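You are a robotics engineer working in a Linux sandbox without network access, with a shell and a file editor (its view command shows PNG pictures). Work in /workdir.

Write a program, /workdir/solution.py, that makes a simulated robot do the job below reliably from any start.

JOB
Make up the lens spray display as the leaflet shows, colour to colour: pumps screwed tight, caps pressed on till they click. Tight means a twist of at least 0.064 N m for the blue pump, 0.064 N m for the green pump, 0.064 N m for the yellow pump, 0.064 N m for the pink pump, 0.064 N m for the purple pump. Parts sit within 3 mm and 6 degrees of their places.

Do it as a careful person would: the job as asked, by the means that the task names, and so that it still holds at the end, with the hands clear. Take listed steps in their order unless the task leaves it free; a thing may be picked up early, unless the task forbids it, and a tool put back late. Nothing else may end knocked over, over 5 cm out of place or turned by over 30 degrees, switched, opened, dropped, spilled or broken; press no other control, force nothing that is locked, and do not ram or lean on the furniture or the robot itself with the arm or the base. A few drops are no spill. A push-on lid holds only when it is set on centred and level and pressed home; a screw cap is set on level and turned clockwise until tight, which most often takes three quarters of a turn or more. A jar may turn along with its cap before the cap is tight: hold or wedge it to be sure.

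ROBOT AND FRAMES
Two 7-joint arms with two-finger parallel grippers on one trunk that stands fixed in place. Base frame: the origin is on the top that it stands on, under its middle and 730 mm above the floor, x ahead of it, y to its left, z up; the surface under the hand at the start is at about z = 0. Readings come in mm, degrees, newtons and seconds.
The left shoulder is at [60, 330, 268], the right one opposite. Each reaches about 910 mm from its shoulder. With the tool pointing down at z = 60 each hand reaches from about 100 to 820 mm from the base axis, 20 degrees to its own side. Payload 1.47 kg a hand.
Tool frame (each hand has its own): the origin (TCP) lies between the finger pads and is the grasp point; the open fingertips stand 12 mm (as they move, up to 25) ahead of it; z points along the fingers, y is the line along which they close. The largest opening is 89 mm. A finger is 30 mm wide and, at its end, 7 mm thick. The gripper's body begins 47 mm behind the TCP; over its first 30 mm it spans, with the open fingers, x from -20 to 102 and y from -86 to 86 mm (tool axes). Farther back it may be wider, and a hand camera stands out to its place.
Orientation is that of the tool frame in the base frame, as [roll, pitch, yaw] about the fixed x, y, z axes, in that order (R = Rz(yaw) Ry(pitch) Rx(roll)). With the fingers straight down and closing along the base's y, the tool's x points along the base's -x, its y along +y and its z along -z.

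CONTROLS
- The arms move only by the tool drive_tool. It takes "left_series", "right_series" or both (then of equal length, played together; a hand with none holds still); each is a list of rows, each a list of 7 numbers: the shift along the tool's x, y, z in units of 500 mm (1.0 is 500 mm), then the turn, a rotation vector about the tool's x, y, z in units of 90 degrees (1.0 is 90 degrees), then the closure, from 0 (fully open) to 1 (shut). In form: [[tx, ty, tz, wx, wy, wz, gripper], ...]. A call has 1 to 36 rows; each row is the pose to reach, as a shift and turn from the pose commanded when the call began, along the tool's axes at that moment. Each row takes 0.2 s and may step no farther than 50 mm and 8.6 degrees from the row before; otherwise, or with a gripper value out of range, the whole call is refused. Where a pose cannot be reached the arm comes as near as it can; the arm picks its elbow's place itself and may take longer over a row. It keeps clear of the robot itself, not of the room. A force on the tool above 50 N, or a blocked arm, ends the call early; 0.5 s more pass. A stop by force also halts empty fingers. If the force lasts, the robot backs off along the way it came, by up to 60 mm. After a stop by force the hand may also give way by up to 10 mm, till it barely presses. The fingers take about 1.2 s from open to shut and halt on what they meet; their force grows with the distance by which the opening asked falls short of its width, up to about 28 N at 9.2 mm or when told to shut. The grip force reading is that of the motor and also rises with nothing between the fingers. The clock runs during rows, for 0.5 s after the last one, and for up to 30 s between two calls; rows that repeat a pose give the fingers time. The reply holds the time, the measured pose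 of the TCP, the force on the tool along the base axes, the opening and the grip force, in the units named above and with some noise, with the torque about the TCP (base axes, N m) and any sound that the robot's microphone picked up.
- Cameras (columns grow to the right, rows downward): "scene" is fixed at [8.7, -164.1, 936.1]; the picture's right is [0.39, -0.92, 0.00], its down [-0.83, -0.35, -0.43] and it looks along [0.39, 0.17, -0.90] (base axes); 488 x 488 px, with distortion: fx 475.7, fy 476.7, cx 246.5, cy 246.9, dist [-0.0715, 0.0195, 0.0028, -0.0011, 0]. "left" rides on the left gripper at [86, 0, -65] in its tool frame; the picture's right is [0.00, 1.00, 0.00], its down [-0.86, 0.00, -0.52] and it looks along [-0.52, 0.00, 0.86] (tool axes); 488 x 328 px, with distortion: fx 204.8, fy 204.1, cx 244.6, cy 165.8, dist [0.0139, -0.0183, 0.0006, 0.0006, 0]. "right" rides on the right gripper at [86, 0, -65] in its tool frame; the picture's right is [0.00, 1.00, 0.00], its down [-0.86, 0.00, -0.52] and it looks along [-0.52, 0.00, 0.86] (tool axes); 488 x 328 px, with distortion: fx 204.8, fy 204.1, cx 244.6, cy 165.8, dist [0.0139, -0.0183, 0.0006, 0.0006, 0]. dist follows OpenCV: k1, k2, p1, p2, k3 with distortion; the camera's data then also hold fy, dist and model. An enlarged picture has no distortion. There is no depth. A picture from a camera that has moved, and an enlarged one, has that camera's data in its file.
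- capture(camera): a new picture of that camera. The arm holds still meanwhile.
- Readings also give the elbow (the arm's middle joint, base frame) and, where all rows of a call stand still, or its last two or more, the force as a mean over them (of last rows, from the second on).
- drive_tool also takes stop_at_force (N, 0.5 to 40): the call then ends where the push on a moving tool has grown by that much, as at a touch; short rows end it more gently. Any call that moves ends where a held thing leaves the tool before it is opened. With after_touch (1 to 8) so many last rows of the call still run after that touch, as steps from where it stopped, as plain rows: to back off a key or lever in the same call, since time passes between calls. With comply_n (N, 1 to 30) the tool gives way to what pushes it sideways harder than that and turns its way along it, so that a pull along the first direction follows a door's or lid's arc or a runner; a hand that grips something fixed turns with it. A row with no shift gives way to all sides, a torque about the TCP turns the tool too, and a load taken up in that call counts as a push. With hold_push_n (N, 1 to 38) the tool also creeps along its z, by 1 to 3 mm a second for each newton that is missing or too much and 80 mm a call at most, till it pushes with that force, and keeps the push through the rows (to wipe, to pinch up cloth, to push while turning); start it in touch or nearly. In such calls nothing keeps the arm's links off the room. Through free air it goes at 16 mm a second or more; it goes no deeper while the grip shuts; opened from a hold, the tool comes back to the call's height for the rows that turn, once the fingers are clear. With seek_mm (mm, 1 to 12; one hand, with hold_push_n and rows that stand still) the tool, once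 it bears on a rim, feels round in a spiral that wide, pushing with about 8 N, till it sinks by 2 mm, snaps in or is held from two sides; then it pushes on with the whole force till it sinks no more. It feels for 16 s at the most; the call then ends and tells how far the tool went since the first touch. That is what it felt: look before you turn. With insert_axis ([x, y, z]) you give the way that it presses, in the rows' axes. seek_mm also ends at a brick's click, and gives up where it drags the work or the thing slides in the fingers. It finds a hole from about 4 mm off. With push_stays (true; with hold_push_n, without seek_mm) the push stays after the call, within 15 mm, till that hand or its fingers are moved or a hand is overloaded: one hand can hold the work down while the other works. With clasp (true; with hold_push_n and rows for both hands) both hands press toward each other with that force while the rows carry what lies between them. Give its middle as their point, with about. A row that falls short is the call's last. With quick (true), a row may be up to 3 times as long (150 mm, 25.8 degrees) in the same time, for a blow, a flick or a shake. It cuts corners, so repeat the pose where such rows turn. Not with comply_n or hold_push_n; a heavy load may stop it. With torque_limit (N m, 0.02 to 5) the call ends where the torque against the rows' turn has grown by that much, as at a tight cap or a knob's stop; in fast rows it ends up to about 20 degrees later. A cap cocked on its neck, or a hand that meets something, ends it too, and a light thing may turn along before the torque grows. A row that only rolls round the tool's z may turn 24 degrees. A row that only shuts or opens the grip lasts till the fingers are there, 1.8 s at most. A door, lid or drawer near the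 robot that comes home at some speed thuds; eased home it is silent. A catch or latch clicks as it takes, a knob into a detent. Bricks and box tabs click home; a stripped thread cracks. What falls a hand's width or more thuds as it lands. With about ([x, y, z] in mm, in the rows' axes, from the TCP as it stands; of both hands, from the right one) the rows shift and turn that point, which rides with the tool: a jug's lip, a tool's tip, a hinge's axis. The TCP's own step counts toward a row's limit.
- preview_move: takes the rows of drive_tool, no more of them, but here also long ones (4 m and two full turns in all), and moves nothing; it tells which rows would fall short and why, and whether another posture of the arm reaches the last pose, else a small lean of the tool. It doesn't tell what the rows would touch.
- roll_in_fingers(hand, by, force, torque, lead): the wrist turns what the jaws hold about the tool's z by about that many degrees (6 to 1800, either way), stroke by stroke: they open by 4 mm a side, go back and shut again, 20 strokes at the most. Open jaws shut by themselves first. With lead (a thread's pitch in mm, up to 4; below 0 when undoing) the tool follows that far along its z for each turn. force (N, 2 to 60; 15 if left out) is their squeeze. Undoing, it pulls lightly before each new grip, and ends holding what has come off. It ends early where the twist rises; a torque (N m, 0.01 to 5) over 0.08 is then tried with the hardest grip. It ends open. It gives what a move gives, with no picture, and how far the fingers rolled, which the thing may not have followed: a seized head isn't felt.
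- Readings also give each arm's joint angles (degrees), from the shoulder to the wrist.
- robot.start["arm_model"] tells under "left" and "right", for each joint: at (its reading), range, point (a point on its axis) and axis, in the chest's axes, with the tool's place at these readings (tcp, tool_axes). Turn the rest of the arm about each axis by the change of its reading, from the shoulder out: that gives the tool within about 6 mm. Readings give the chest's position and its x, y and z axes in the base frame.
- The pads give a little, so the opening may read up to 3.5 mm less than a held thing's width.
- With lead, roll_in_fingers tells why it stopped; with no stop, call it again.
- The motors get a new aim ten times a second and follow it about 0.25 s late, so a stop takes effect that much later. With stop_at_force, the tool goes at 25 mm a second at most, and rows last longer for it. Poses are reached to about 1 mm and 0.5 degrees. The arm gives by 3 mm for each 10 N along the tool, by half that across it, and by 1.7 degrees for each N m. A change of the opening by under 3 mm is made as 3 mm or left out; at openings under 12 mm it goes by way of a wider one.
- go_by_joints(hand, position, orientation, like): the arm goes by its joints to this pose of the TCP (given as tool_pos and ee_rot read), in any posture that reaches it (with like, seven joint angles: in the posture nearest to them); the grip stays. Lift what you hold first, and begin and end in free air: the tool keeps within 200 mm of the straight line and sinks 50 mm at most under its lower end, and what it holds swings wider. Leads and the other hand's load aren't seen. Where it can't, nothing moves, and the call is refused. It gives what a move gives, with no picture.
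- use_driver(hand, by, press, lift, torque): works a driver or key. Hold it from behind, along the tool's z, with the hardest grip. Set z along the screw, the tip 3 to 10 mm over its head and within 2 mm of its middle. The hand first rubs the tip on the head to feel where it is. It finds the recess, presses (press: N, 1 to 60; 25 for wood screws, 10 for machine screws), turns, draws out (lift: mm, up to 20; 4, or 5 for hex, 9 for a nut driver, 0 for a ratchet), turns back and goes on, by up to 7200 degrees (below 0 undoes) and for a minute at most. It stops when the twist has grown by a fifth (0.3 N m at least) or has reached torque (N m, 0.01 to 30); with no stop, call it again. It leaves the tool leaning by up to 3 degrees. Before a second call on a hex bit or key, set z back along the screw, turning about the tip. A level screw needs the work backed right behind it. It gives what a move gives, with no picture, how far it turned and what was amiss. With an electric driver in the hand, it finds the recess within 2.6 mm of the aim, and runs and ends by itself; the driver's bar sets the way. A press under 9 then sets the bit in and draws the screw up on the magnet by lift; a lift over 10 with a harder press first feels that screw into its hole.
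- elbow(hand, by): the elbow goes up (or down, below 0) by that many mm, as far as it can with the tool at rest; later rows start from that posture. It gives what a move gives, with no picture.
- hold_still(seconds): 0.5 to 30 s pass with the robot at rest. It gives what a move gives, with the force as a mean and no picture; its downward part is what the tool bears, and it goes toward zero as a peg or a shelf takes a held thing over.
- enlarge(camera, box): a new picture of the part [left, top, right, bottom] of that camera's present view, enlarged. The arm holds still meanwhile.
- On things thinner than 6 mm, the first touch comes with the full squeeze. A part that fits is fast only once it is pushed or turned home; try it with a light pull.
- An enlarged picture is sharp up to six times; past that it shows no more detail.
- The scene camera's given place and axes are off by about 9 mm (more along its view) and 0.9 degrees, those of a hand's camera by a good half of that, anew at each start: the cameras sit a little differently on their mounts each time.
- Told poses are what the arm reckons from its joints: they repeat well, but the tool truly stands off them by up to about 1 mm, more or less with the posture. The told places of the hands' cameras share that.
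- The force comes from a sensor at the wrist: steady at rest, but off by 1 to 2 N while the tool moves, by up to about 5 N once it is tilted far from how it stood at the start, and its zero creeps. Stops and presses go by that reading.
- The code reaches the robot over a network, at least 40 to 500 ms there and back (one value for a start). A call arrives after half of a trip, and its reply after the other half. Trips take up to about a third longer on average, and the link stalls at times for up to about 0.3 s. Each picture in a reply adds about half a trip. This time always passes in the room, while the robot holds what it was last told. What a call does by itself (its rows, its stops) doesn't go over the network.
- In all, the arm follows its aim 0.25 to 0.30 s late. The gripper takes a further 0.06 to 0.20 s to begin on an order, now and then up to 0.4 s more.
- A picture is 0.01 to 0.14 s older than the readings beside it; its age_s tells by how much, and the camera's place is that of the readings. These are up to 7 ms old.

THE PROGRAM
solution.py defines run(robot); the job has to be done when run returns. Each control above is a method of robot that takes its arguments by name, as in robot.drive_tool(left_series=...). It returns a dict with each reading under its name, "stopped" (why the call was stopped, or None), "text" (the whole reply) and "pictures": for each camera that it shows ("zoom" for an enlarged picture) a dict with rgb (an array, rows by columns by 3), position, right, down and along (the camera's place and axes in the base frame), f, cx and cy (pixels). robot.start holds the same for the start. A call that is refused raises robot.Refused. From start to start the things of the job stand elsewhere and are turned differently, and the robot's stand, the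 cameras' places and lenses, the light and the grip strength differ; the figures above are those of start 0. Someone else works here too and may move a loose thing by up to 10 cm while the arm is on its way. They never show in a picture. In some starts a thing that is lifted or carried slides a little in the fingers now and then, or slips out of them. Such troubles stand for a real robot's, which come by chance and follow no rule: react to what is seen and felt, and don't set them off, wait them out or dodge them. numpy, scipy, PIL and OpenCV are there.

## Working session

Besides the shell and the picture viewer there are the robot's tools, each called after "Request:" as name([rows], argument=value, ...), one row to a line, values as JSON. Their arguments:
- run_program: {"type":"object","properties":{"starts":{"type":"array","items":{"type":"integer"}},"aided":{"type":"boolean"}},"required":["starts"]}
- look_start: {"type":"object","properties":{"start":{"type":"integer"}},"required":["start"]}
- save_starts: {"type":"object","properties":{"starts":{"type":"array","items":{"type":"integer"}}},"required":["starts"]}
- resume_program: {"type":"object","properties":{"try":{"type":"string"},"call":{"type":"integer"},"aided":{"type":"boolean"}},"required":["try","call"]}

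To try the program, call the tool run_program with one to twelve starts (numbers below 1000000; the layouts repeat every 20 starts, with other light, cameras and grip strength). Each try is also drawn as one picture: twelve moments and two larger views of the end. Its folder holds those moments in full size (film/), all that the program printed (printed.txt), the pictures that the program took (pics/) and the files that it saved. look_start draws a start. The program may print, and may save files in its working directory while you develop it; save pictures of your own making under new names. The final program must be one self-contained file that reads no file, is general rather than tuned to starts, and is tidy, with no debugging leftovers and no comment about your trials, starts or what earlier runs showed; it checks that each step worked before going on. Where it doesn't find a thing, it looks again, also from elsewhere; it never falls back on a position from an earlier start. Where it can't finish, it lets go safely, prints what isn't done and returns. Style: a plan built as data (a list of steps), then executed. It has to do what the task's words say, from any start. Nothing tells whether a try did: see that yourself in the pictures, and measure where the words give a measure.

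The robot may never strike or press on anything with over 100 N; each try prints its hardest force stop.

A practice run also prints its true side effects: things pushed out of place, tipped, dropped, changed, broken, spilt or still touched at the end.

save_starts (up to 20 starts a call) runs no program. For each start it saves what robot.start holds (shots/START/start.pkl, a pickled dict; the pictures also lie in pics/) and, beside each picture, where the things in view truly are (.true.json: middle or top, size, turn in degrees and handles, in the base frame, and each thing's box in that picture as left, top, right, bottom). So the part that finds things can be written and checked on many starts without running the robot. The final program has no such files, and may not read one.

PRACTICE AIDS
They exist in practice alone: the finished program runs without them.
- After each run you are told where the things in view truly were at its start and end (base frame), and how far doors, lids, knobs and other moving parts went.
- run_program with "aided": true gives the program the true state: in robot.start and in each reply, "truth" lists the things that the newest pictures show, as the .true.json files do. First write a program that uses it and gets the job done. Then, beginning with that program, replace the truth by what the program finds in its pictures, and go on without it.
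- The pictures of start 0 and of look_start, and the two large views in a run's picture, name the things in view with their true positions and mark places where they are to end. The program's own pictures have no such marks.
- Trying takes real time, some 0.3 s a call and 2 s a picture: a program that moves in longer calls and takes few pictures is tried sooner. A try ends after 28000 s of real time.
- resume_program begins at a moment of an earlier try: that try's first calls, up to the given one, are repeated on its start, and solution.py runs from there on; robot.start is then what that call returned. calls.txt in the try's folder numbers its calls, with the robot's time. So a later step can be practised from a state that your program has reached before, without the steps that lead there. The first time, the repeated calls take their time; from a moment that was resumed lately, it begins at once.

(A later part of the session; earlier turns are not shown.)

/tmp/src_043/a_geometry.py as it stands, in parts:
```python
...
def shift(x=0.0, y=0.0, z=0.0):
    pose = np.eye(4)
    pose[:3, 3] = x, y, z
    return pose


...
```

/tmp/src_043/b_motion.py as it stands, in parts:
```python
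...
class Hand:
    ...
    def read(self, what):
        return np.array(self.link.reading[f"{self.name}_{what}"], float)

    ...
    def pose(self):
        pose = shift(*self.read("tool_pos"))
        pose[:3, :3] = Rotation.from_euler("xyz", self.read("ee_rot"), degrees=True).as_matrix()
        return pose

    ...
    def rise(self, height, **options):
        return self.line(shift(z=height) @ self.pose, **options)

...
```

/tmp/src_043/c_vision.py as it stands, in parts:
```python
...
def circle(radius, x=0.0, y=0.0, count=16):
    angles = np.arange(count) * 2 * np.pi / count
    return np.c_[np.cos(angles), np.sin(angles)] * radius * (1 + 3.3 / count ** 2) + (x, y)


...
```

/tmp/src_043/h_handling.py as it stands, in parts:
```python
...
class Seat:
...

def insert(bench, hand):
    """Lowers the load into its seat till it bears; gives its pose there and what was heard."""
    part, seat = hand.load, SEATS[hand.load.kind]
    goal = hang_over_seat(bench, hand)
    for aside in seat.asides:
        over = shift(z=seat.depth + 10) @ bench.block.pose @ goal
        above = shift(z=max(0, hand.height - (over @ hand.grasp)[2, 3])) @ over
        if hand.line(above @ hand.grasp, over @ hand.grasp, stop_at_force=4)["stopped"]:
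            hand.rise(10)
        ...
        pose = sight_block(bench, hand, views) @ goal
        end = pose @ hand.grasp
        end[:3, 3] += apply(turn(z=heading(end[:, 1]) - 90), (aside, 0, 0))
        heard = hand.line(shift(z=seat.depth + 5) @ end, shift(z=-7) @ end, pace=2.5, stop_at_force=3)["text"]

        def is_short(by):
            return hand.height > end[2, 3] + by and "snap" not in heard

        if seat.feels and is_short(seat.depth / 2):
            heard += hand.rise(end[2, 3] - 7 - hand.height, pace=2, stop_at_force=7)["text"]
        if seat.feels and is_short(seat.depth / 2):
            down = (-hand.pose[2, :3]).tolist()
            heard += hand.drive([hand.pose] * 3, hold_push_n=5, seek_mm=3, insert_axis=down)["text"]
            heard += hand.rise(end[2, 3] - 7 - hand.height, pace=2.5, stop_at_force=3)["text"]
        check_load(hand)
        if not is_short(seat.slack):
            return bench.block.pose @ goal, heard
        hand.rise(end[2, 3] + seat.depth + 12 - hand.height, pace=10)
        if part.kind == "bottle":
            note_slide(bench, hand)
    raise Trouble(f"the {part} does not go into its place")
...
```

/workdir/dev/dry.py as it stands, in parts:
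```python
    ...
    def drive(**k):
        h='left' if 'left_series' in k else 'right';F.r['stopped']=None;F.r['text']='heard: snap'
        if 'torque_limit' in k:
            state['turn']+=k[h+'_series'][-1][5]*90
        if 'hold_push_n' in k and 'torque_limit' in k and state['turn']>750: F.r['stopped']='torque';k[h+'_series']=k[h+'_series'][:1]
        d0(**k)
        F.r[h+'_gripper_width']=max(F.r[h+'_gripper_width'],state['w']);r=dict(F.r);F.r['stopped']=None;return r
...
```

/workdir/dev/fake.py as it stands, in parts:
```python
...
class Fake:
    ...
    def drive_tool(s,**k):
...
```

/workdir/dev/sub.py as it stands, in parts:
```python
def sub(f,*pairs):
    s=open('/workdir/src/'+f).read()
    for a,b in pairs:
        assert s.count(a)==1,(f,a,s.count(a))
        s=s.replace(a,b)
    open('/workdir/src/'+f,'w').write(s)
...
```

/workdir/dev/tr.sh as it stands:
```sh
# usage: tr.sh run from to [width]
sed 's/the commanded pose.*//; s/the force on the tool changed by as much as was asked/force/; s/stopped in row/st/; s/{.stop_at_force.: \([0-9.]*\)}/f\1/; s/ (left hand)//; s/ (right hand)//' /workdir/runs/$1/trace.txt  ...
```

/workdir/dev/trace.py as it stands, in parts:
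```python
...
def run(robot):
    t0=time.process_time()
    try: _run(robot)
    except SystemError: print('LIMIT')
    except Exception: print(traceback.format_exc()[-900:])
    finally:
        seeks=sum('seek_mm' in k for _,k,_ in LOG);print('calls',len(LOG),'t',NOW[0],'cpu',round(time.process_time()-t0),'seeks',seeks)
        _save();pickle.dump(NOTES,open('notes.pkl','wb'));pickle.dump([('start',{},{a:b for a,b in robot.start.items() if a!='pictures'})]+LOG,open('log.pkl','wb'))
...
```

```bash
cd /workdir; for d in runs/04[23]*; do sh dev/tr.sh $(basename $d) 0 999 400 | grep -B5 -A4 "seek_mm" | grep -v "offset\|STEP" | cut -c1-330 | sed "s/^/$(basename $d | cut -c10-) /"; done | head -150
```

```text
50000   46   97.8     l drive f4 [345.4  46.9 103.9] w 28.00 F [0.  0.  0.2] M [0.0, 0.0, 0.01] []
50000   48   97.8   refind block 0.90 2 [ 0.3  0.1 -0.  -0.   0.  -0. ]  
50000   48   97.8   sight [ 0.1 -0.4 -0.3 -0.5 -0.   0. ]
50000   49  100.5     l drive f3 [344.9  45.3  93.3] w 28.00 F [0.2 0.8 0.4] M [-0.04, -0.05, 0.0] ["st 7: force; 
50000   50  101.8     l drive f7 [345.   45.1  93.2] w 28.00 F [-0.3  0.7  1. ] M [-0.02, 0.0, 0.0] ["st 4: force; 
50000   51  105.8     l drive {'hold_push_n': 5, 'seek_mm': 3} [344.8  46.3  74.5] w 28.00 F [-0.4  0.3  0.6] M [-0.03, -0.01, 0.0] ['the left tool went since the first touch: [-0.8, 1.0, -18.5]', 'st 3: it sank and bears again, or is held from two sides; 
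50000   52  106.8     l drive f3 [344.8  46.3  74.5] w 28.00 F [-0.2  0.3  0.5] M [-0.02, 0.0, 0.01] ["st 2: force; 
50000   56  109.6   refind block 0.87 2 [-0.3 -0.4 -0.   0.   0.   0.3]  
50000   56  109.6   sight [-0.  -0.  -0.2  0.   0.  -0. ]
50000 --
50000  101  187.2     r drive f4 [ 350.6 -104.   103.3] w 28.00 F [-0.3  0.  -0.4] M [0.0, -0.05, 0.01] []
50000  103  187.2   refind block 0.78 2 [ 0.3 -0.   0.  -0.   0.  -0. ]  
50000  103  187.2   sight [-0.2 -0.1  0.3 -0.1  0.1  0.1]
50000  104  189.9     r drive f3 [ 351.2 -103.9   93. ] w 28.00 F [-0.7 -0.1  0.6] M [0.0, -0.06, 0.02] ["st 7: force; 
50000  105  191.1     r drive f7 [ 351.2 -103.9   93. ] w 28.00 F [-0.5 -0.2  0.8] M [0.0, -0.05, 0.01] ["st 3: force; 
50000  106  196.6     r drive {'hold_push_n': 5, 'seek_mm': 3} [ 350.7 -105.1   74.2] w 28.00 F [-0.4  0.1  0.4] M [0.05, -0.08, 0.01] ['the right tool went since the first touch: [-0.7, -1.3, -18.6]', 'st 3: it sank and bears again, or is held from two sides; 
50000  107  197.6     r drive f3 [ 350.7 -105.1   74.2] w 28.00 F [-0.6 -0.3  0.6] M [0.04, -0.04, 0.01] ["st 2: force; 
50000  111  200.3   refind block 0.79 2 [ 0.3 -0.1  0.   0.   0.   0.1]  
50000  111  200.3   sight [-0.3  0.2  0.6  0.2  0.2  0.1]
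50003   44  103.9     l drive f4 [316.5 120.5 103.8] w 28.00 F [-0.1  0.1  0.1] M [0.0, -0.03, -0.01] []
50003   46  103.9   refind block 0.89 2 [ 0.3  0.5  0.  -0.  -0.   0. ]  
50003   46  103.9   sight [-0.3  0.2  0.6 -0.4 -0.   0. ]
50003   47  107.1     l drive f3 [317.7 120.2  92.6] w 28.00 F [ 0.  -0.2  0.5] M [0.02, 0.05, 0.0] ["st 7: force; 
50003   48  108.5     l drive f7 [317.6 120.1  92.3] w 28.00 F [-0.1 -0.3 -0.2] M [-0.02, 0.01, 0.0] ["st 3: force; 
50003   49  127.6     l drive {'hold_push_n': 5, 'seek_mm': 3} [315.  123.2  74. ] w 28.00 F [-4.   1.6  7.5] M [0.04, 0.13, -0.03] ['the left tool went since the first touch: [-2.5, 3.2, 0.1]']
50003   50  128.8     l drive f3 [315.1 123.5  74.1] w 28.00 F [-2.  -0.5  1.9] M [-0.1, 0.06, -0.03] ["st 2: force; 
50003   54  132.0   refind block 0.84 2 [-4.5 -5.2  0.  -0.  -0.  -1.6]  
50003   54  132.0   sight [-0.1  0.1  0.7 -0.2 -0.1  0.1]
50006   45  100.2     l drive f4 [259.5 131.4 103. ] w 28.10 F [ 0.2  0.1 -0.1] M [-0.01, 0.03, 0.0] []
50006   47  100.2   refind block 0.90 2 [ 0.3 -0.4  0.   0.   0.  -0. ]  
50006   47  100.2   sight [-0.  0. -0.  0.  0.  0.]
50006   48  102.9     l drive f3 [260.9 129.9  92.8] w 28.10 F [-0.1  0.6  0.5] M [-0.04, 0.04, 0.0] ["st 7: force; 
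50006   49  104.2     l drive f7 [261.  130.   92.3] w 28.10 F [ 0.   0.4 -0.4] M [0.01, 0.03, -0.01] ["st 3: force; 
50006   50  119.7     l drive {'hold_push_n': 5, 'seek_mm': 3} [256.1 136.5  73.8] w 28.10 F [-3.7 -3.6  7.5] M [-0.19, 0.12, 0.03] ['the left tool went since the first touch: [-4.9, 6.6, 0.0]']
50006   51  120.8     l drive f3 [256.  137.5  74.2] w 28.10 F [-0.3 -2.7  0.9] M [-0.13, 0.0, 0.03] ["st 2: force; 
50006   55  123.7   refind block 0.71 2 [-7.4 -4.3  0.  -0.  -0.  -0.4]  
50006   55  123.7   sight [ 0.1  0.   0.2 -0.  -0.3  0. ]
50006 --
50006   65  141.5     l drive f4 [262.4  86.1 105.5] w 28.10 F [ 0.3 -0.2 -0.1] M [0.03, 0.02, 0.01] []
50006   67  141.5   refind block 0.89 2 [ 0.  -0.2  0.  -0.   0.   0. ]  
50006   67  141.5   sight [ 0.1 -0.   0.3 -0.   0.   0. ]
50006   68  144.0     l drive f3 [263.4  84.9  95.3] w 28.10 F [-0.2  0.6  0.1] M [-0.01, 0.03, 0.0] ["st 6: force; 
50006   69  145.3     l drive f7 [263.5  84.9  95.3] w 28.10 F [-0.2  0.6  0.8] M [0.01, 0.02, 0.0] ["st 3: force; 
50006   70  151.6     l drive {'hold_push_n': 5, 'seek_mm': 3} [262.8  85.2  76.1] w 28.10 F [-0.6  0.1  1.6] M [0.03, 0.02, 0.0] ['the left tool went since the first touch: [-1.0, 0.4, -19.2]', 'st 3: it sank and bears again, or is held from two sides; 
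50006   71  152.7     l drive f3 [263.   85.1  76.1] w 28.10 F [-0.1 -0.2  0.6] M [0.01, -0.02, 0.0] ["st 2: force; 
50006   75  155.7   refind block 0.80 2 [ 0.7  0.  -0.  -0.   0.   0.4]  
50006   75  155.7   sight [-0.1 -0.2 -0.1 -0.3  0.1 -0. ]
50006 --
50006  102  202.2     l drive f4 [276.2 -12.2 103.3] w 28.10 F [ 0.  -0.1  0. ] M [0.01, 0.01, 0.0] []
50006  104  202.2   refind block 0.80 2 [-0.1 -0.5  0.  -0.   0.   0. ]  
50006  104  202.2   sight [ 0.1 -0.1  0.4 -0.2  0.1  0. ]
50006  105  204.9     l drive f3 [275.9 -13.6  93.1] w 28.10 F [-0.3  0.3  0.1] M [0.02, -0.03, 0.0] ["st 6: force; 
50006  106  206.2     l drive f7 [275.9 -13.6  93.1] w 28.10 F [-0.1  0.5  0.4] M [0.01, 0.01, 0.0] ["st 3: force; 
50006  107  213.3     l drive {'hold_push_n': 5, 'seek_mm': 3} [276.  -11.4  73.7] w 28.10 F [0.  0.1 0.9] M [-0.01, -0.02, -0.01] ['the left tool went since the first touch: [0.1, 2.0, -19.4]', 'st 3: it sank and bears again, or is held from two sides; 
50006  108  214.4     l drive f3 [276.  -11.4  73.7] w 28.10 F [0.  0.3 0.5] M [-0.03, 0.01, -0.01] ["st 2: force; 
50006  112  217.3   refind block 0.76 2 [-0.3 -0.4  0.  -0.  -0.   0. ]  
50006  112  217.3   sight [ 0.4 -0.1  0.4 -0.1 -0.2  0. ]
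50009  129  242.6     l drive f4 [320.5  98.  107.9] w 28.50 F [-0.3 -0.4  0.2] M [0.01, -0.03, -0.01] []
50009  131  242.6   refind block 0.90 2 [ 0.1 -0.7  0.  -0.   0.   0.1]  
50009  131  242.6   sight [ 0.1 -0.   0.1 -0.1  0.1  0. ]
50009  132  245.9     l drive f3 [322.6  96.6  96.7] w 28.50 F [-0.4 -0.5  0.3] M [0.01, 0.02, 0.0] ["st 7: force; 
50009  133  247.3     l drive f7 [322.6  96.4  96.7] w 28.50 F [-0.6 -0.3  0.8] M [0.0, -0.01, -0.02] ["st 3: force; 
50009  134  253.7     l drive {'hold_push_n': 5, 'seek_mm': 3} [321.2  96.2  77.5] w 28.50 F [-0.2 -0.2  0.8] M [0.02, 0.0, 0.01] ['the left tool went since the first touch: [-1.3, -0.2, -19.0]', 'st 3: it sank and bears again, or is held from two sides; 
50009  135  254.9     l drive f3 [321.2  96.1  77.5] w 28.50 F [-0.3 -0.3  0.7] M [0.05, 0.0, 0.0] ["st 2: force; 
50009  139  258.3   refind block 0.85 2 [ 0.5  0.   0.   0.  -0.  -0.1]  
50009  139  258.3   sight [ 0.4  0.1  0.5  0.2 -0.2 -0. ]
50011   61  128.6     l drive f4 [289.7 107.5 103.5] w 28.10 F [-0.1  0.  -0.1] M [0.0, -0.01, 0.01] []
50011   63  128.6   refind block 0.89 2 [-0.6 -0.5  0.   0.   0.  -0. ]  
50011   63  128.6   sight [ 0.1 -0.1  0.5  0.   0.   0. ]
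50011   64  131.2     l drive f3 [289.9 107.   92.4] w 28.10 F [0.  0.4 0.4] M [0.02, 0.0, 0.02] ["st 6: force; 
50011   65  132.5     l drive f7 [290.  107.   92.5] w 28.10 F [0.  0.4 0.8] M [0.01, 0.02, 0.01] ["st 3: force; 
50011   66  138.0     l drive {'hold_push_n': 5, 'seek_mm': 3} [289.8 107.5  73.5] w 28.10 F [-1.   0.7  1. ] M [-0.01, -0.02, 0.01] ['the left tool went since the first touch: [-0.4, 0.5, -18.9]', 'st 3: it sank and bears again, or is held from two sides; 
50011   67  139.1     l drive f3 [290.2 107.3  73.5] w 28.10 F [-0.3  0.6  0.7] M [-0.04, -0.01, 0.01] ["st 2: force; 
50011   71  142.2   refind block 0.75 2 [0.2 0.5 0.  0.  0.  0.2]  
50011   71  142.2   sight [ 0.4 -0.1  0.7 -0.1 -0.   0. ]
50012   80  179.5     l drive f4 [400.9 -85.4 103.5] w 27.90 F [-0.1 -0.4 -0.5] M [0.07, -0.02, 0.0] []
50012   82  179.5   refind block 0.77 2 [-0.8  1.   0.  -0.   0.  -0. ]  
50012   82  179.5   sight [ 0.1 -0.2  0.3 -0.3 -0.1  0.1]
50012   83  183.0     l drive f3 [402.2 -84.3  91.7] w 27.90 F [-0.4  0.   0.4] M [-0.01, -0.02, -0.01] ["st 7: force; 
50012   84  184.5     l drive f7 [402.2 -84.2  91.3] w 27.90 F [-0.2 -0.3 -0.3] M [0.06, -0.03, 0.0] ["st 4: force; 
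50012   85  192.0     l drive {'hold_push_n': 5, 'seek_mm': 3} [401.5 -81.5  73.1] w 27.90 F [1.5 0.4 0.5] M [0.07, -0.14, -0.03] ['the left tool went since the first touch: [-1.0, 3.1, 0.1]', 'st 3: it sank and bears again, or is held from two sides; 
50012   86  193.3     l drive f3 [401.6 -81.6  73.1] w 27.90 F [0.6 0.1 0.5] M [0.04, -0.09, -0.02] ["st 2: force; 
50012   90  196.4   refind block 0.78 2 [-1.  -1.  -0.   0.  -0.  -0.4]  
50012   90  196.4   sight [-0.1  0.1 -0.5  0.2 -0.1 -0. ]
50012 --
50012  101  224.8     r drive f4 [ 399.4 -134.1  103.9] w 27.90 F [-0.2  0.2 -0.4] M [-0.03, -0.05, 0.01] []
50012  103  224.8   refind block 0.79 2 [-1.3  0.7  0.   0.  -0.   0.3]  
50012  103  224.8   sight [-0.1  0.1  0.3  0.1  0.  -0.1]
50012  104  228.3     r drive f3 [ 401.1 -133.5   92.8] w 27.90 F [-0.5 -0.3  0.5] M [-0.02, -0.03, -0.01] ["st 8: force; 
50012  105  229.8     r drive f7 [ 401.1 -133.6   92.8] w 27.90 F [-0.5 -0.2  0.7] M [-0.04, -0.01, -0.01] ["st 3: force; 
50012  106  234.4     r drive {'hold_push_n': 5, 'seek_mm': 3} [ 401.3 -133.2   74.4] w 27.90 F [-0.1  0.   0.6] M [-0.01, -0.04, -0.01] ['the right tool went since the first touch: [0.3, 0.1, -18.4]', 'st 3: it sank and bears again, or is held from two sides; 
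50012  107  235.7     r drive f3 [ 401.2 -133.3   74.4] w 27.90 F [-0.2 -0.2  0.2] M [-0.01, -0.01, -0.01] ["st 2: force; 
50012  111  239.0   refind block 0.75 2 [ 1.4 -0.2  0.  -0.  -0.  -0.1]  
50012  111  239.0   sight [ 0.  -0.1 -0.1 -0.1 -0.   0. ]
50014   62  149.2     l drive f4 [383.8 -23.5 103.4] w 27.90 F [-0.3  0.5 -0.4] M [-0.07, -0.05, 0.0] []
50014   64  149.2   refind block 0.77 2 [ 0.1  0.3 -0.  -0.   0.   0.2]  
50014   64  149.2   sight [-0.2 -0.1 -0.2 -0.2  0.2  0. ]
50014   65  152.6     l drive f3 [384.2 -24.5  94.9] w 27.90 F [-0.6  1.   0.4] M [-0.09, -0.06, -0.01] ["st 6: force; 
50014   66  154.1     l drive f7 [384.4 -24.5  94.9] w 27.90 F [-0.4  0.8  0.5] M [-0.04, -0.02, -0.01] ["st 3: force; 
50014   67  159.2     l drive {'hold_push_n': 5, 'seek_mm': 3} [383.8 -23.7  76.2] w 27.90 F [0.  0.5 0.6] M [-0.06, -0.03, 0.0] ['the left tool went since the first touch: [-0.5, 0.7, -18.7]', 'st 3: it sank and bears again, or is held from two sides; 
50014   68  160.6     l drive f3 [383.6 -23.6  76.2] w 27.90 F [-0.7  1.1  0.4] M [-0.07, -0.03, 0.0] ["st 3: force; 
50014   72  164.0   refind block 0.77 2 [ 0.2 -0.1  0.   0.   0.  -0.2]  
50014   72  164.0   sight [-0.3  0.1  0.3  0.1  0.2 -0. ]
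50014 --
50014   82  186.0     l drive f4 [382.2 -72.8 103.8] w 27.90 F [-0.5  0.3  0. ] M [-0.05, -0.07, 0.0] []
50014   84  186.0   refind block 0.73 2 [ 0.5 -0.4  0.  -0.   0.   0.2]  
50014   84  186.0   sight [-0.2 -0.1  0.6 -0.1  0.  -0.1]
50014   85  189.5     l drive f3 [383.6 -74.1  92.9] w 27.90 F [-0.9  1.1  0.3] M [-0.13, -0.05, 0.0] ["st 7: force; 
50014   86  191.2     l drive f7 [383.4 -73.7  92.8] w 27.90 F [-1.1  0.5  0.3] M [-0.04, -0.09, 0.0] ["st 4: force; 
50014   87  195.6     l drive {'hold_push_n': 5, 'seek_mm': 3} [382.7 -74.3  74.1] w 27.90 F [-0.7  1.1  1. ] M [-0.13, -0.08, 0.0] ['the left tool went since the first touch: [-0.7, -0.6, -18.6]', 'st 3: it sank and bears again, or is held from two sides; 
50014   88  197.1     l drive f3 [382.7 -74.3  74.1] w 27.90 F [-0.8  0.9  0.6] M [-0.08, -0.09, 0.0] ["st 2: force; 
50014   92  200.6   refind block 0.76 2 [-0.  -0.   0.  -0.   0.  -0.1]  
50014   92  200.6   sight [-0.4 -0.   0.7 -0.   0.2  0. ]
50016   81  170.8     l drive f4 [319.1   3.3 102.9] w 28.10 F [-0.1 -0.3 -0.1] M [0.04, -0.02, 0.01] []
50016   83  170.8   refind block 0.73 2 [ 0.1  0.  -0.  -0.   0.  -0. ]  
50016   83  170.8   sight [-0.2 -0.1 -0.1 -0.2  0.1  0. ]
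50016   84  173.5     l drive f3 [319.8   1.1  94. ] w 28.10 F [-0.6 -0.1  0.5] M [0.07, -0.1, 0.0] ["st 6: force; 
50016   85  174.9     l drive f7 [320.    1.1  94.1] w 28.10 F [-0.5  0.2  1.8] M [0.03, -0.07, 0.0] ["st 3: force; 
50016   86  180.1     l drive {'hold_push_n': 5, 'seek_mm': 3} [318.7   1.2  74.8] w 28.10 F [-0.2  0.3  1.3] M [-0.07, -0.01, 0.0] ['the left tool went since the first touch: [-1.2, 0.2, -19.3]', 'st 3: it sank and bears again, or is held from two sides; 
50016   87  181.2     l drive f3 [318.8   1.4  74.8] w 28.10 F [-0.5  0.6  1.7] M [-0.01, -0.04, 0.0] ["st 2: force; 
50016   91  184.1   refind block 0.79 2 [ 0.2  0.3 -0.   0.   0.   0.1]  
50016   91  184.1   sight [-0.2  0.2  0.1  0.3  0.2  0. ]
50016 --
50016  102  207.0     r drive f4 [317.8 -48.7 103.1] w 28.10 F [ 0.4  0.1 -0.1] M [-0.02, 0.06, 0.0] []
50016  104  207.0   refind block 0.69 2 [-0.  -0.1 -0.  -0.   0.  -0. ]  
50016  104  207.0   sight [-0.2 -0.  -0.4 -0.2  0.1  0. ]
50016  105  210.1     r drive f3 [318.7 -47.4  92.8] w 28.10 F [ 0.3 -0.4  0.7] M [-0.04, 0.05, 0.0] ["st 7: force; 
50016  106  211.5     r drive f7 [318.7 -47.4  92.8] w 28.10 F [ 0.1 -0.4  0.7] M [0.02, 0.05, 0.0] ["st 3: force; 
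50016  107  216.2     r drive {'hold_push_n': 5, 'seek_mm': 3} [319.2 -47.9  74.1] w 28.10 F [ 0.3 -0.1  0.9] M [0.04, 0.03, 0.0] ['the right tool went since the first touch: [0.5, -0.3, -18.5]', 'st 3: it sank and bears again, or is held from two sides; 
50016  108  217.3     r drive f3 [319.1 -48.   74.1] w 28.10 F [ 0.2 -0.3  0.7] M [0.02, 0.07, 0.01] ["st 2: force; 
50016  112  220.4   refind block 0.74 2 [-0.4 -0.2  0.   0.   0.  -0. ]  
50016  112  220.4   sight [ 0.2 -0.1  0.5 -0.   0.   0. ]
50018   62  127.4     l drive f4 [363.6  89.3 103. ] w 27.90 F [ 0.5  0.1 -0.1] M [-0.02, 0.07, 0.0] []
50018   64  127.4   refind block 0.88 2 [ 0.1 -0.4  0.   0.   0.   0.1]  
50018   64  127.4   sight [ 0.1 -0.   0.3  0.   0.   0. ]
50018   65  130.1     l drive f3 [364.7  87.8  93. ] w 27.90 F [0.1 0.1 0.4] M [0.03, 0.03, 0.0] ["st 6: force; 
50018   66  131.5     l drive f7 [364.8  87.9  93. ] w 27.90 F [0.  0.4 0.9] M [0.0, 0.07, 0.0] ["st 3: force; 
50018   67  138.2     l drive {'hold_push_n': 5, 'seek_mm': 3} [365.3  87.2  74. ] w 27.90 F [0.2 0.2 0.8] M [-0.05, 0.08, 0.0] ['the left tool went since the first touch: [0.4, -0.7, -18.9]', 'st 3: it sank and bears again, or is held from two sides; 
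50018   68  139.3     l drive f3 [365.3  87.3  74. ] w 27.90 F [0.  0.4 0.8] M [-0.01, 0.05, 0.01] ["st 2: force; 
50018   72  142.2   refind block 0.75 2 [ 1.  -0.1  0.  -0.  -0.   0. ]  
50018   72  142.2   sight [ 0.2 -0.1  0.3 -0.1 -0.1  0. ]
50019   81  170.6     l drive f4 [332.3 -38.4 103.5] w 28.10 F [-0.1  0.2 -0.2] M [-0.02, -0.01, 0.0] []
50019   83  170.6   refind block 0.80 2 [ 0.3  1.7 -0.  -0.   0.   0.2]  
50019   83  170.6   sight [-0.1 -0.1 -0.2 -0.4  0.1  0.1]
50019   84  173.8     l drive f3 [333.7 -39.8  92.1] w 28.10 F [-0.5  0.1  0. ] M [0.03, -0.03, 0.0] ["st 8: force; 
50019   85  175.3     l drive f7 [333.7 -39.9  91.9] w 28.10 F [ 0.1  0.1 -0.2] M [0.0, 0.01, 0.0] ["st 4: force; 
50019   86  189.7     l drive {'hold_push_n': 5, 'seek_mm': 3} [325.  -37.8  73.4] w 28.10 F [ 0.7 -4.6  3.9] M [-0.16, -0.06, -0.04] ['the left tool went since the first touch: [-8.3, 2.1, 0.1]']
50019   87  190.8     l drive f3 [325.  -38.   73.5] w 28.10 F [0.1 0.1 0.7] M [0.04, 0.01, 0.0] ["st 2: force; 
50019   91  194.0   refind block 0.79 2 [-0.2 -8.3 -0.   0.  -0.  -0.4]  
50019   91  194.0   sight [ 0.1  0.1 -0.1  0.2 -0.1 -0. ]
```

```bash
cd /workdir; sed -n 46,52p runs/042_start50003/calls.txt | cut -c1-200; cp solution.py /tmp/solution_043.py; cat > /tmp/wig.py <<'E'
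import numpy as np
from scipy.spatial.transform import Rotation
def run(robot):
    r=robot.start
    h='left' if 26<r['left_gripper_width']<30 else 'right'
    R=Rotation.from_euler('xyz',r[h+'_ee_rot'],degrees=True).as_matrix()
    p0=np.array(r[h+'_tool_pos']);down=(-R[2]).tolist()
    a=np.arange(16)*np.pi/4
    pts=np.r_[np.c_[np.cos(a),np.sin(a),0*a]*1.3,np.zeros((4,3))]
    rows=np.c_[pts@R/500,np.zeros((len(pts),3)),np.ones(len(pts))]
    q=robot.drive_tool(**{h+'_series':rows.tolist()},hold_push_n=5,insert_axis=down)
    print(np.array(q[h+'_tool_pos'])-p0,q[h+'_contact_force'],q['t']-r['t'],q['stopped'],[l for l in q['text'].split('\n') if not l.startswith(('left','right','chest'))])
E
cp /tmp/wig.py solution.py
```

```text
46 107.1 s drive_tool
47 108.5 s drive_tool
48 127.6 s drive_tool
49 128.8 s drive_tool
50 130.3 s drive_tool
51 132.0 s drive_tool
52 132.3 s capture
```

Request:
resume_program(try="042_start50003", call=48)

```text
start 50003: the program ran to its end; ended at 132 s after 1 calls; force stops 0; side effects: blue bottle is still touched; picture: runs/044_start50003/film.png
truly, at the start (base frame, mm): counter block middle [330.0, 20.0, 14.0], turned -90.0 degrees; blue bottle middle [387.0, 279.0, 39.0], turned 5.0 degrees; green bottle middle [115.0, 129.0, 39.0], turned 51.0 degrees; yellow bottle middle [364.0, 226.0, 39.0], turned -116.0 degrees; pink bottle middle [147.0, 270.0, 39.0], turned 3.0 degrees; purple bottle middle [218.0, 225.0, 39.0], turned -178.0 degrees; header card middle [336.0, -229.0, 83.0], turned 5.0 degrees; blue pump middle [135.0, 1.0, 12.0], turned 93.0 degrees; blue cap middle [397.0, 86.0, 12.0], turned 85.0 degrees; green pump middle [191.0, -3.0, 12.0], turned 120.0 degrees; green cap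 middle [190.0, 69.0, 12.0], turned -118.0 degrees; yellow pump middle [468.0, 229.0, 12.0], turned -86.0 degrees; yellow cap middle [259.0, -25.0, 12.0], turned -135.0 degrees; pink pump middle [213.0, 132.0, 12.0], turned -26.0 degrees; pink cap middle [80.0, -135.0, 12.0], turned 27.0 degrees; purple pump middle [411.0, -128.0, 12.0], turned -84.0 degrees
truly, at the end (base frame, mm): counter block middle [325.0, 24.0, 14.0], turned -92.0 degrees; blue bottle middle [317.0, 123.0, 47.0], turned -91.0 degrees; green bottle middle [115.0, 129.0, 39.0], turned 51.0 degrees; yellow bottle middle [364.0, 226.0, 39.0], turned -116.0 degrees; pink bottle middle [147.0, 270.0, 39.0], turned 3.0 degrees; purple bottle middle [218.0, 225.0, 39.0], turned -178.0 degrees; header card middle [336.0, -229.0, 83.0], turned 5.0 degrees; blue pump middle [135.0, 1.0, 12.0], turned 93.0 degrees; blue cap middle [397.0, 86.0, 12.0], turned 85.0 degrees; green pump middle [191.0, -3.0, 12.0], turned 120.0 degrees; green cap middle [190.0, 69.0, 12.0], turned -118.0 degrees; yellow pump middle [468.0, 229.0, 12.0], turned -86.0 degrees; yellow cap middle [259.0, -25.0, 12.0], turned -135.0 degrees; pink pump middle [213.0, 132.0, 12.0], turned -26.0 degrees; pink cap middle [80.0, -135.0, 12.0], turned 27.0 degrees; purple pump middle [411.0, -128.0, 12.0], turned -84.0 degrees
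[ 0.6 -0.5  0.3] [-0.9, 0.5, 3.8] 4.800000000000011 None ['t: 132.4']
```

Request:
resume_program(try="042_start50003", call=47)

```text
start 50003: the program ran to its end; ended at 113 s after 1 calls; force stops 0; side effects: blue bottle is still touched; picture: runs/045_start50003/film.png
truly, at the start (base frame, mm): counter block middle [330.0, 20.0, 14.0], turned -90.0 degrees; blue bottle middle [387.0, 279.0, 39.0], turned 5.0 degrees; green bottle middle [115.0, 129.0, 39.0], turned 51.0 degrees; yellow bottle middle [364.0, 226.0, 39.0], turned -116.0 degrees; pink bottle middle [147.0, 270.0, 39.0], turned 3.0 degrees; purple bottle middle [218.0, 225.0, 39.0], turned -178.0 degrees; header card middle [336.0, -229.0, 83.0], turned 5.0 degrees; blue pump middle [135.0, 1.0, 12.0], turned 93.0 degrees; blue cap middle [397.0, 86.0, 12.0], turned 85.0 degrees; green pump middle [191.0, -3.0, 12.0], turned 120.0 degrees; green cap middle [190.0, 69.0, 12.0], turned -118.0 degrees; yellow pump middle [468.0, 229.0, 12.0], turned -86.0 degrees; yellow cap middle [259.0, -25.0, 12.0], turned -135.0 degrees; pink pump middle [213.0, 132.0, 12.0], turned -26.0 degrees; pink cap middle [80.0, -135.0, 12.0], turned 27.0 degrees; purple pump middle [411.0, -128.0, 12.0], turned -84.0 degrees
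truly, at the end (base frame, mm): counter block middle [330.0, 21.0, 14.0], turned -90.0 degrees; blue bottle middle [319.0, 120.0, 47.0], turned -90.0 degrees; green bottle middle [115.0, 129.0, 39.0], turned 51.0 degrees; yellow bottle middle [364.0, 226.0, 39.0], turned -116.0 degrees; pink bottle middle [147.0, 270.0, 39.0], turned 3.0 degrees; purple bottle middle [218.0, 225.0, 39.0], turned -178.0 degrees; header card middle [336.0, -229.0, 83.0], turned 5.0 degrees; blue pump middle [135.0, 1.0, 12.0], turned 93.0 degrees; blue cap middle [397.0, 86.0, 12.0], turned 85.0 degrees; green pump middle [191.0, -3.0, 12.0], turned 120.0 degrees; green cap middle [190.0, 69.0, 12.0], turned -118.0 degrees; yellow pump middle [468.0, 229.0, 12.0], turned -86.0 degrees; yellow cap middle [259.0, -25.0, 12.0], turned -135.0 degrees; pink pump middle [213.0, 132.0, 12.0], turned -26.0 degrees; pink cap middle [80.0, -135.0, 12.0], turned 27.0 degrees; purple pump middle [411.0, -128.0, 12.0], turned -84.0 degrees
[ -0.2  -0.5 -18.1] [-0.5, 0.0, 4.7] 4.700000000000003 None ['t: 113.2']
```

Request:
resume_program(try="042_start50006", call=48)

```text
start 50006: the program ran to its end; ended at 109 s after 1 calls; force stops 0; side effects: blue bottle is still touched; picture: runs/046_start50006/film.png
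truly, at the start (base frame, mm): counter block middle [287.0, 33.0, 14.0], turned -82.0 degrees; blue bottle middle [102.0, 81.0, 39.0], turned -53.0 degrees; green bottle middle [165.0, 146.0, 39.0], turned -54.0 degrees; yellow bottle middle [392.0, 145.0, 39.0], turned -7.0 degrees; pink bottle middle [458.0, 324.0, 39.0], turned -140.0 degrees; purple bottle middle [233.0, 244.0, 39.0], turned 4.0 degrees; header card middle [315.0, -243.0, 83.0], turned 2.0 degrees; blue pump middle [494.0, 201.0, 12.0], turned 97.0 degrees; blue cap middle [384.0, 90.0, 12.0], turned 137.0 degrees; green pump middle [497.0, 114.0, 11.0], turned -20.0 degrees; green cap middle [178.0, -63.0, 12.0], turned 90.0 degrees; yellow pump middle [177.0, 67.0, 12.0], turned -130.0 degrees; yellow cap middle [440.0, -176.0, 12.0], turned -112.0 degrees; pink pump middle [417.0, 213.0, 12.0], turned 24.0 degrees; pink cap middle [90.0, -14.0, 12.0], turned 38.0 degrees; purple pump middle [464.0, -138.0, 11.0], turned -82.0 degrees
truly, at the end (base frame, mm): counter block middle [287.0, 32.0, 14.0], turned -82.0 degrees; blue bottle middle [261.0, 129.0, 47.0], turned -172.0 degrees; green bottle middle [165.0, 146.0, 39.0], turned -54.0 degrees; yellow bottle middle [392.0, 145.0, 39.0], turned -7.0 degrees; pink bottle middle [458.0, 324.0, 39.0], turned -140.0 degrees; purple bottle middle [233.0, 244.0, 39.0], turned 4.0 degrees; header card middle [315.0, -243.0, 83.0], turned 2.0 degrees; blue pump middle [494.0, 201.0, 12.0], turned 97.0 degrees; blue cap middle [384.0, 90.0, 12.0], turned 137.0 degrees; green pump middle [497.0, 114.0, 11.0], turned -20.0 degrees; green cap middle [178.0, -63.0, 12.0], turned 90.0 degrees; yellow pump middle [177.0, 67.0, 12.0], turned -130.0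 degrees; yellow cap middle [440.0, -176.0, 12.0], turned -112.0 degrees; pink pump middle [417.0, 213.0, 12.0], turned 24.0 degrees; pink cap middle [90.0, -14.0, 12.0], turned 38.0 degrees; purple pump middle [464.0, -138.0, 11.0], turned -82.0 degrees
[ -0.3  -0.4 -17.9] [-2.8, 0.2, 5.5] 4.700000000000003 None ['t: 108.9']
```

Request:
resume_program(try="042_start50000", call=49)

```text
start 50000: the program ran to its end; ended at 107 s after 1 calls; force stops 0; side effects: blue bottle is still touched; picture: runs/047_start50000/film.png
truly, at the start (base frame, mm): counter block middle [361.0, -54.0, 14.0], turned -88.0 degrees; blue bottle middle [372.0, 178.0, 39.0], turned -83.0 degrees; green bottle middle [171.0, 120.0, 39.0], turned 62.0 degrees; yellow bottle middle [462.0, 232.0, 39.0], turned -27.0 degrees; pink bottle middle [229.0, 27.0, 39.0], turned -25.0 degrees; purple bottle middle [105.0, 187.0, 39.0], turned -146.0 degrees; header card middle [407.0, -317.0, 83.0], turned -1.0 degrees; blue pump middle [481.0, 130.0, 12.0], turned -123.0 degrees; blue cap middle [254.0, -48.0, 12.0], turned 97.0 degrees; green pump middle [547.0, -130.0, 49.0], turned 108.0 degrees; green cap middle [578.0, 180.0, 12.0], turned 113.0 degrees; yellow pump middle [213.0, -240.0, 12.0], turned -111.0 degrees; yellow cap middle [285.0, 40.0, 12.0], turned -141.0 degrees; pink pump middle [434.0, -121.0, 12.0], turned 89.0 degrees; pink cap middle [379.0, -224.0, 12.0], turned 127.0 degrees; purple pump middle [273.0, -226.0, 12.0], turned -86.0 degrees
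truly, at the end (base frame, mm): counter block middle [361.0, -54.0, 14.0], turned -88.0 degrees; blue bottle middle [345.0, 45.0, 47.0], turned -178.0 degrees; green bottle middle [171.0, 120.0, 39.0], turned 62.0 degrees; yellow bottle middle [462.0, 232.0, 39.0], turned -27.0 degrees; pink bottle middle [229.0, 27.0, 39.0], turned -25.0 degrees; purple bottle middle [105.0, 187.0, 39.0], turned -146.0 degrees; header card middle [407.0, -317.0, 83.0], turned -1.0 degrees; blue pump middle [481.0, 130.0, 12.0], turned -123.0 degrees; blue cap middle [254.0, -48.0, 12.0], turned 97.0 degrees; green pump middle [547.0, -130.0, 49.0], turned 108.0 degrees; green cap middle [578.0, 180.0, 12.0], turned 113.0 degrees; yellow pump middle [213.0, -240.0, 12.0], turned -111.0 degrees; yellow cap middle [285.0, 40.0, 12.0], turned -141.0 degrees; pink pump middle [434.0, -121.0, 12.0], turned 89.0 degrees; pink cap middle [379.0, -224.0, 12.0], turned 127.0 degrees; purple pump middle [273.0, -226.0, 12.0], turned -86.0 degrees
[ -0.5  -0.3 -18.6] [-0.9, 1.9, 3.2] 4.700000000000003 None ['t: 106.5']
```

Request:
resume_program(try="042_start50019", call=84)

```text
start 50019: the program ran to its end; ended at 180 s after 1 calls; force stops 0; side effects: yellow bottle is still touched; picture: runs/048_start50019/film.png
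truly, at the start (base frame, mm): counter block middle [346.0, -41.0, 14.0], turned -96.0 degrees; blue bottle middle [123.0, 179.0, 39.0], turned -99.0 degrees; green bottle middle [127.0, 60.0, 39.0], turned -78.0 degrees; yellow bottle middle [476.0, 250.0, 39.0], turned -140.0 degrees; pink bottle middle [219.0, 171.0, 39.0], turned -3.0 degrees; purple bottle middle [218.0, -15.0, 39.0], turned -69.0 degrees; header card middle [460.0, -254.0, 83.0], turned -5.0 degrees; blue pump middle [395.0, 150.0, 12.0], turned 90.0 degrees; blue cap middle [264.0, -42.0, 12.0], turned 7.0 degrees; green pump middle [297.0, -292.0, 12.0], turned -171.0 degrees; green cap middle [519.0, 158.0, 12.0], turned 115.0 degrees; yellow pump middle [449.0, -168.0, 12.0], turned -140.0 degrees; yellow cap middle [453.0, -100.0, 12.0], turned 132.0 degrees; pink pump middle [293.0, 151.0, 12.0], turned -90.0 degrees; pink cap middle [266.0, 58.0, 12.0], turned -179.0 degrees; purple pump middle [451.0, 37.0, 12.0], turned 80.0 degrees
truly, at the end (base frame, mm): counter block middle [346.0, -41.0, 14.0], turned -96.0 degrees; blue bottle middle [344.0, 60.0, 47.0], turned 84.0 degrees; green bottle middle [340.0, 10.0, 47.0], turned 174.0 degrees; yellow bottle middle [334.0, -40.0, 47.0], turned 174.0 degrees; pink bottle middle [219.0, 171.0, 39.0], turned -3.0 degrees; purple bottle middle [218.0, -15.0, 39.0], turned -69.0 degrees; header card middle [460.0, -254.0, 83.0], turned -5.0 degrees; blue pump middle [395.0, 150.0, 12.0], turned 90.0 degrees; blue cap middle [264.0, -42.0, 12.0], turned 7.0 degrees; green pump middle [297.0, -292.0, 12.0], turned -171.0 degrees; green cap middle [519.0, 158.0, 12.0], turned 115.0 degrees; yellow pump middle [449.0, -168.0, 12.0],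 turned -140.0 degrees; yellow cap middle [453.0, -100.0, 12.0], turned 132.0 degrees; pink pump middle [293.0, 151.0, 12.0], turned -90.0 degrees; pink cap middle [266.0, 58.0, 12.0], turned -179.0 degrees; purple pump middle [451.0, 37.0, 12.0], turned 80.0 degrees
[  0.2   0.5 -18.3] [-0.7, 1.3, 4.9] 4.799999999999983 None ['t: 180.1']
```

Request:
resume_program(try="042_start50006", call=105)

```text
start 50006: the program ran to its end; ended at 211 s after 1 calls; force stops 0; side effects: pink bottle is still touched; picture: runs/049_start50006/film.png
truly, at the start (base frame, mm): counter block middle [287.0, 33.0, 14.0], turned -82.0 degrees; blue bottle middle [102.0, 81.0, 39.0], turned -53.0 degrees; green bottle middle [165.0, 146.0, 39.0], turned -54.0 degrees; yellow bottle middle [392.0, 145.0, 39.0], turned -7.0 degrees; pink bottle middle [458.0, 324.0, 39.0], turned -140.0 degrees; purple bottle middle [233.0, 244.0, 39.0], turned 4.0 degrees; header card middle [315.0, -243.0, 83.0], turned 2.0 degrees; blue pump middle [494.0, 201.0, 12.0], turned 97.0 degrees; blue cap middle [384.0, 90.0, 12.0], turned 137.0 degrees; green pump middle [497.0, 114.0, 11.0], turned -20.0 degrees; green cap middle [178.0, -63.0, 12.0], turned 90.0 degrees; yellow pump middle [177.0, 67.0, 12.0], turned -130.0 degrees; yellow cap middle [440.0, -176.0, 12.0], turned -112.0 degrees; pink pump middle [417.0, 213.0, 12.0], turned 24.0 degrees; pink cap middle [90.0, -14.0, 12.0], turned 38.0 degrees; purple pump middle [464.0, -138.0, 11.0], turned -82.0 degrees
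truly, at the end (base frame, mm): counter block middle [281.0, 38.0, 14.0], turned -82.0 degrees; blue bottle middle [255.0, 136.0, 47.0], turned -172.0 degrees; green bottle middle [262.0, 86.0, 47.0], turned -82.0 degrees; yellow bottle middle [269.0, 37.0, 47.0], turned -82.0 degrees; pink bottle middle [276.0, -13.0, 55.0], turned -82.0 degrees; purple bottle middle [233.0, 244.0, 39.0], turned 4.0 degrees; header card middle [315.0, -243.0, 83.0], turned 2.0 degrees; blue pump middle [494.0, 201.0, 12.0], turned 97.0 degrees; blue cap middle [384.0, 90.0, 12.0], turned 137.0 degrees; green pump middle [497.0, 114.0, 11.0], turned -20.0 degrees; green cap middle [178.0, -63.0, 12.0], turned 90.0 degrees; yellow pump middle [177.0, 67.0, 12.0], turned -130.0 degrees; yellow cap middle [440.0, -176.0, 12.0], turned -112.0 degrees; pink pump middle [417.0, 213.0, 12.0], turned 24.0 degrees; pink cap middle [90.0, -14.0, 12.0], turned 38.0 degrees; purple pump middle [464.0, -138.0, 11.0], turned -82.0 degrees
[  0.1   0.5 -10.8] [1.3, 3.2, 2.4] 4.700000000000017 None ['t: 210.9']
```

```bash
cd /workdir; python3 - <<'E'
exec(open('/workdir/dev/sub.py').read())
sub('h_handling.py',('''        if seat.feels and is_short(seat.depth / 2):
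            down = (-hand.pose[2, :3]).tolist()
            heard += hand.drive([hand.pose] * 3, hold_push_n=5, seek_mm=3, insert_axis=down)["text"]
            heard += hand.rise(end[2, 3] - 7 - hand.height, pace=2.5, stop_at_force=3)["text"]
''','''        for widely in (False, True):
            if seat.feels and is_short(seat.depth / 2):
                heard += feel_round(hand, widely)["text"]
                heard += hand.rise(end[2, 3] - 7 - hand.height, pace=2.5, stop_at_force=3)["text"]
'''),('''def insert(bench, hand):''','''def feel_round(hand, widely):
    """Pushes lightly down and feels for an opening: in small circles, or in a spiral, which can drag the block."""
    push = {"hold_push_n": 5, "insert_axis": (-hand.pose[2, :3]).tolist()}
    if widely:
        return hand.drive(3 * [hand.pose], seek_mm=3, **push)
    ring = [shift(x, y) @ hand.pose for x, y in circle(1.25, count=8)]
    return hand.drive(2 * ring + 4 * [hand.pose], **push)


def insert(bench, hand):'''))
E
sed -i "s/seeks=sum('seek_mm' in k for _,k,_ in LOG)/seeks=(sum('insert_axis' in k and 'seek_mm' not in k for _,k,_ in LOG),sum('seek_mm' in k for _,k,_ in LOG))/" dev/trace.py
cat src/[a-z]_*.py | awk 'length>120'; sh dev/build.sh; rm -rf /tmp/src_050; cp -r src /tmp/src_050; OMP_NUM_THREADS=1 python3 dev/dry.py 20 | cut -c1-100
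```

```text
20 cpu 15 sim 602 ok | yellow pump:l 10/80 g5.5/6.7; purple pump:l 15/90 g5.6/6.7
```

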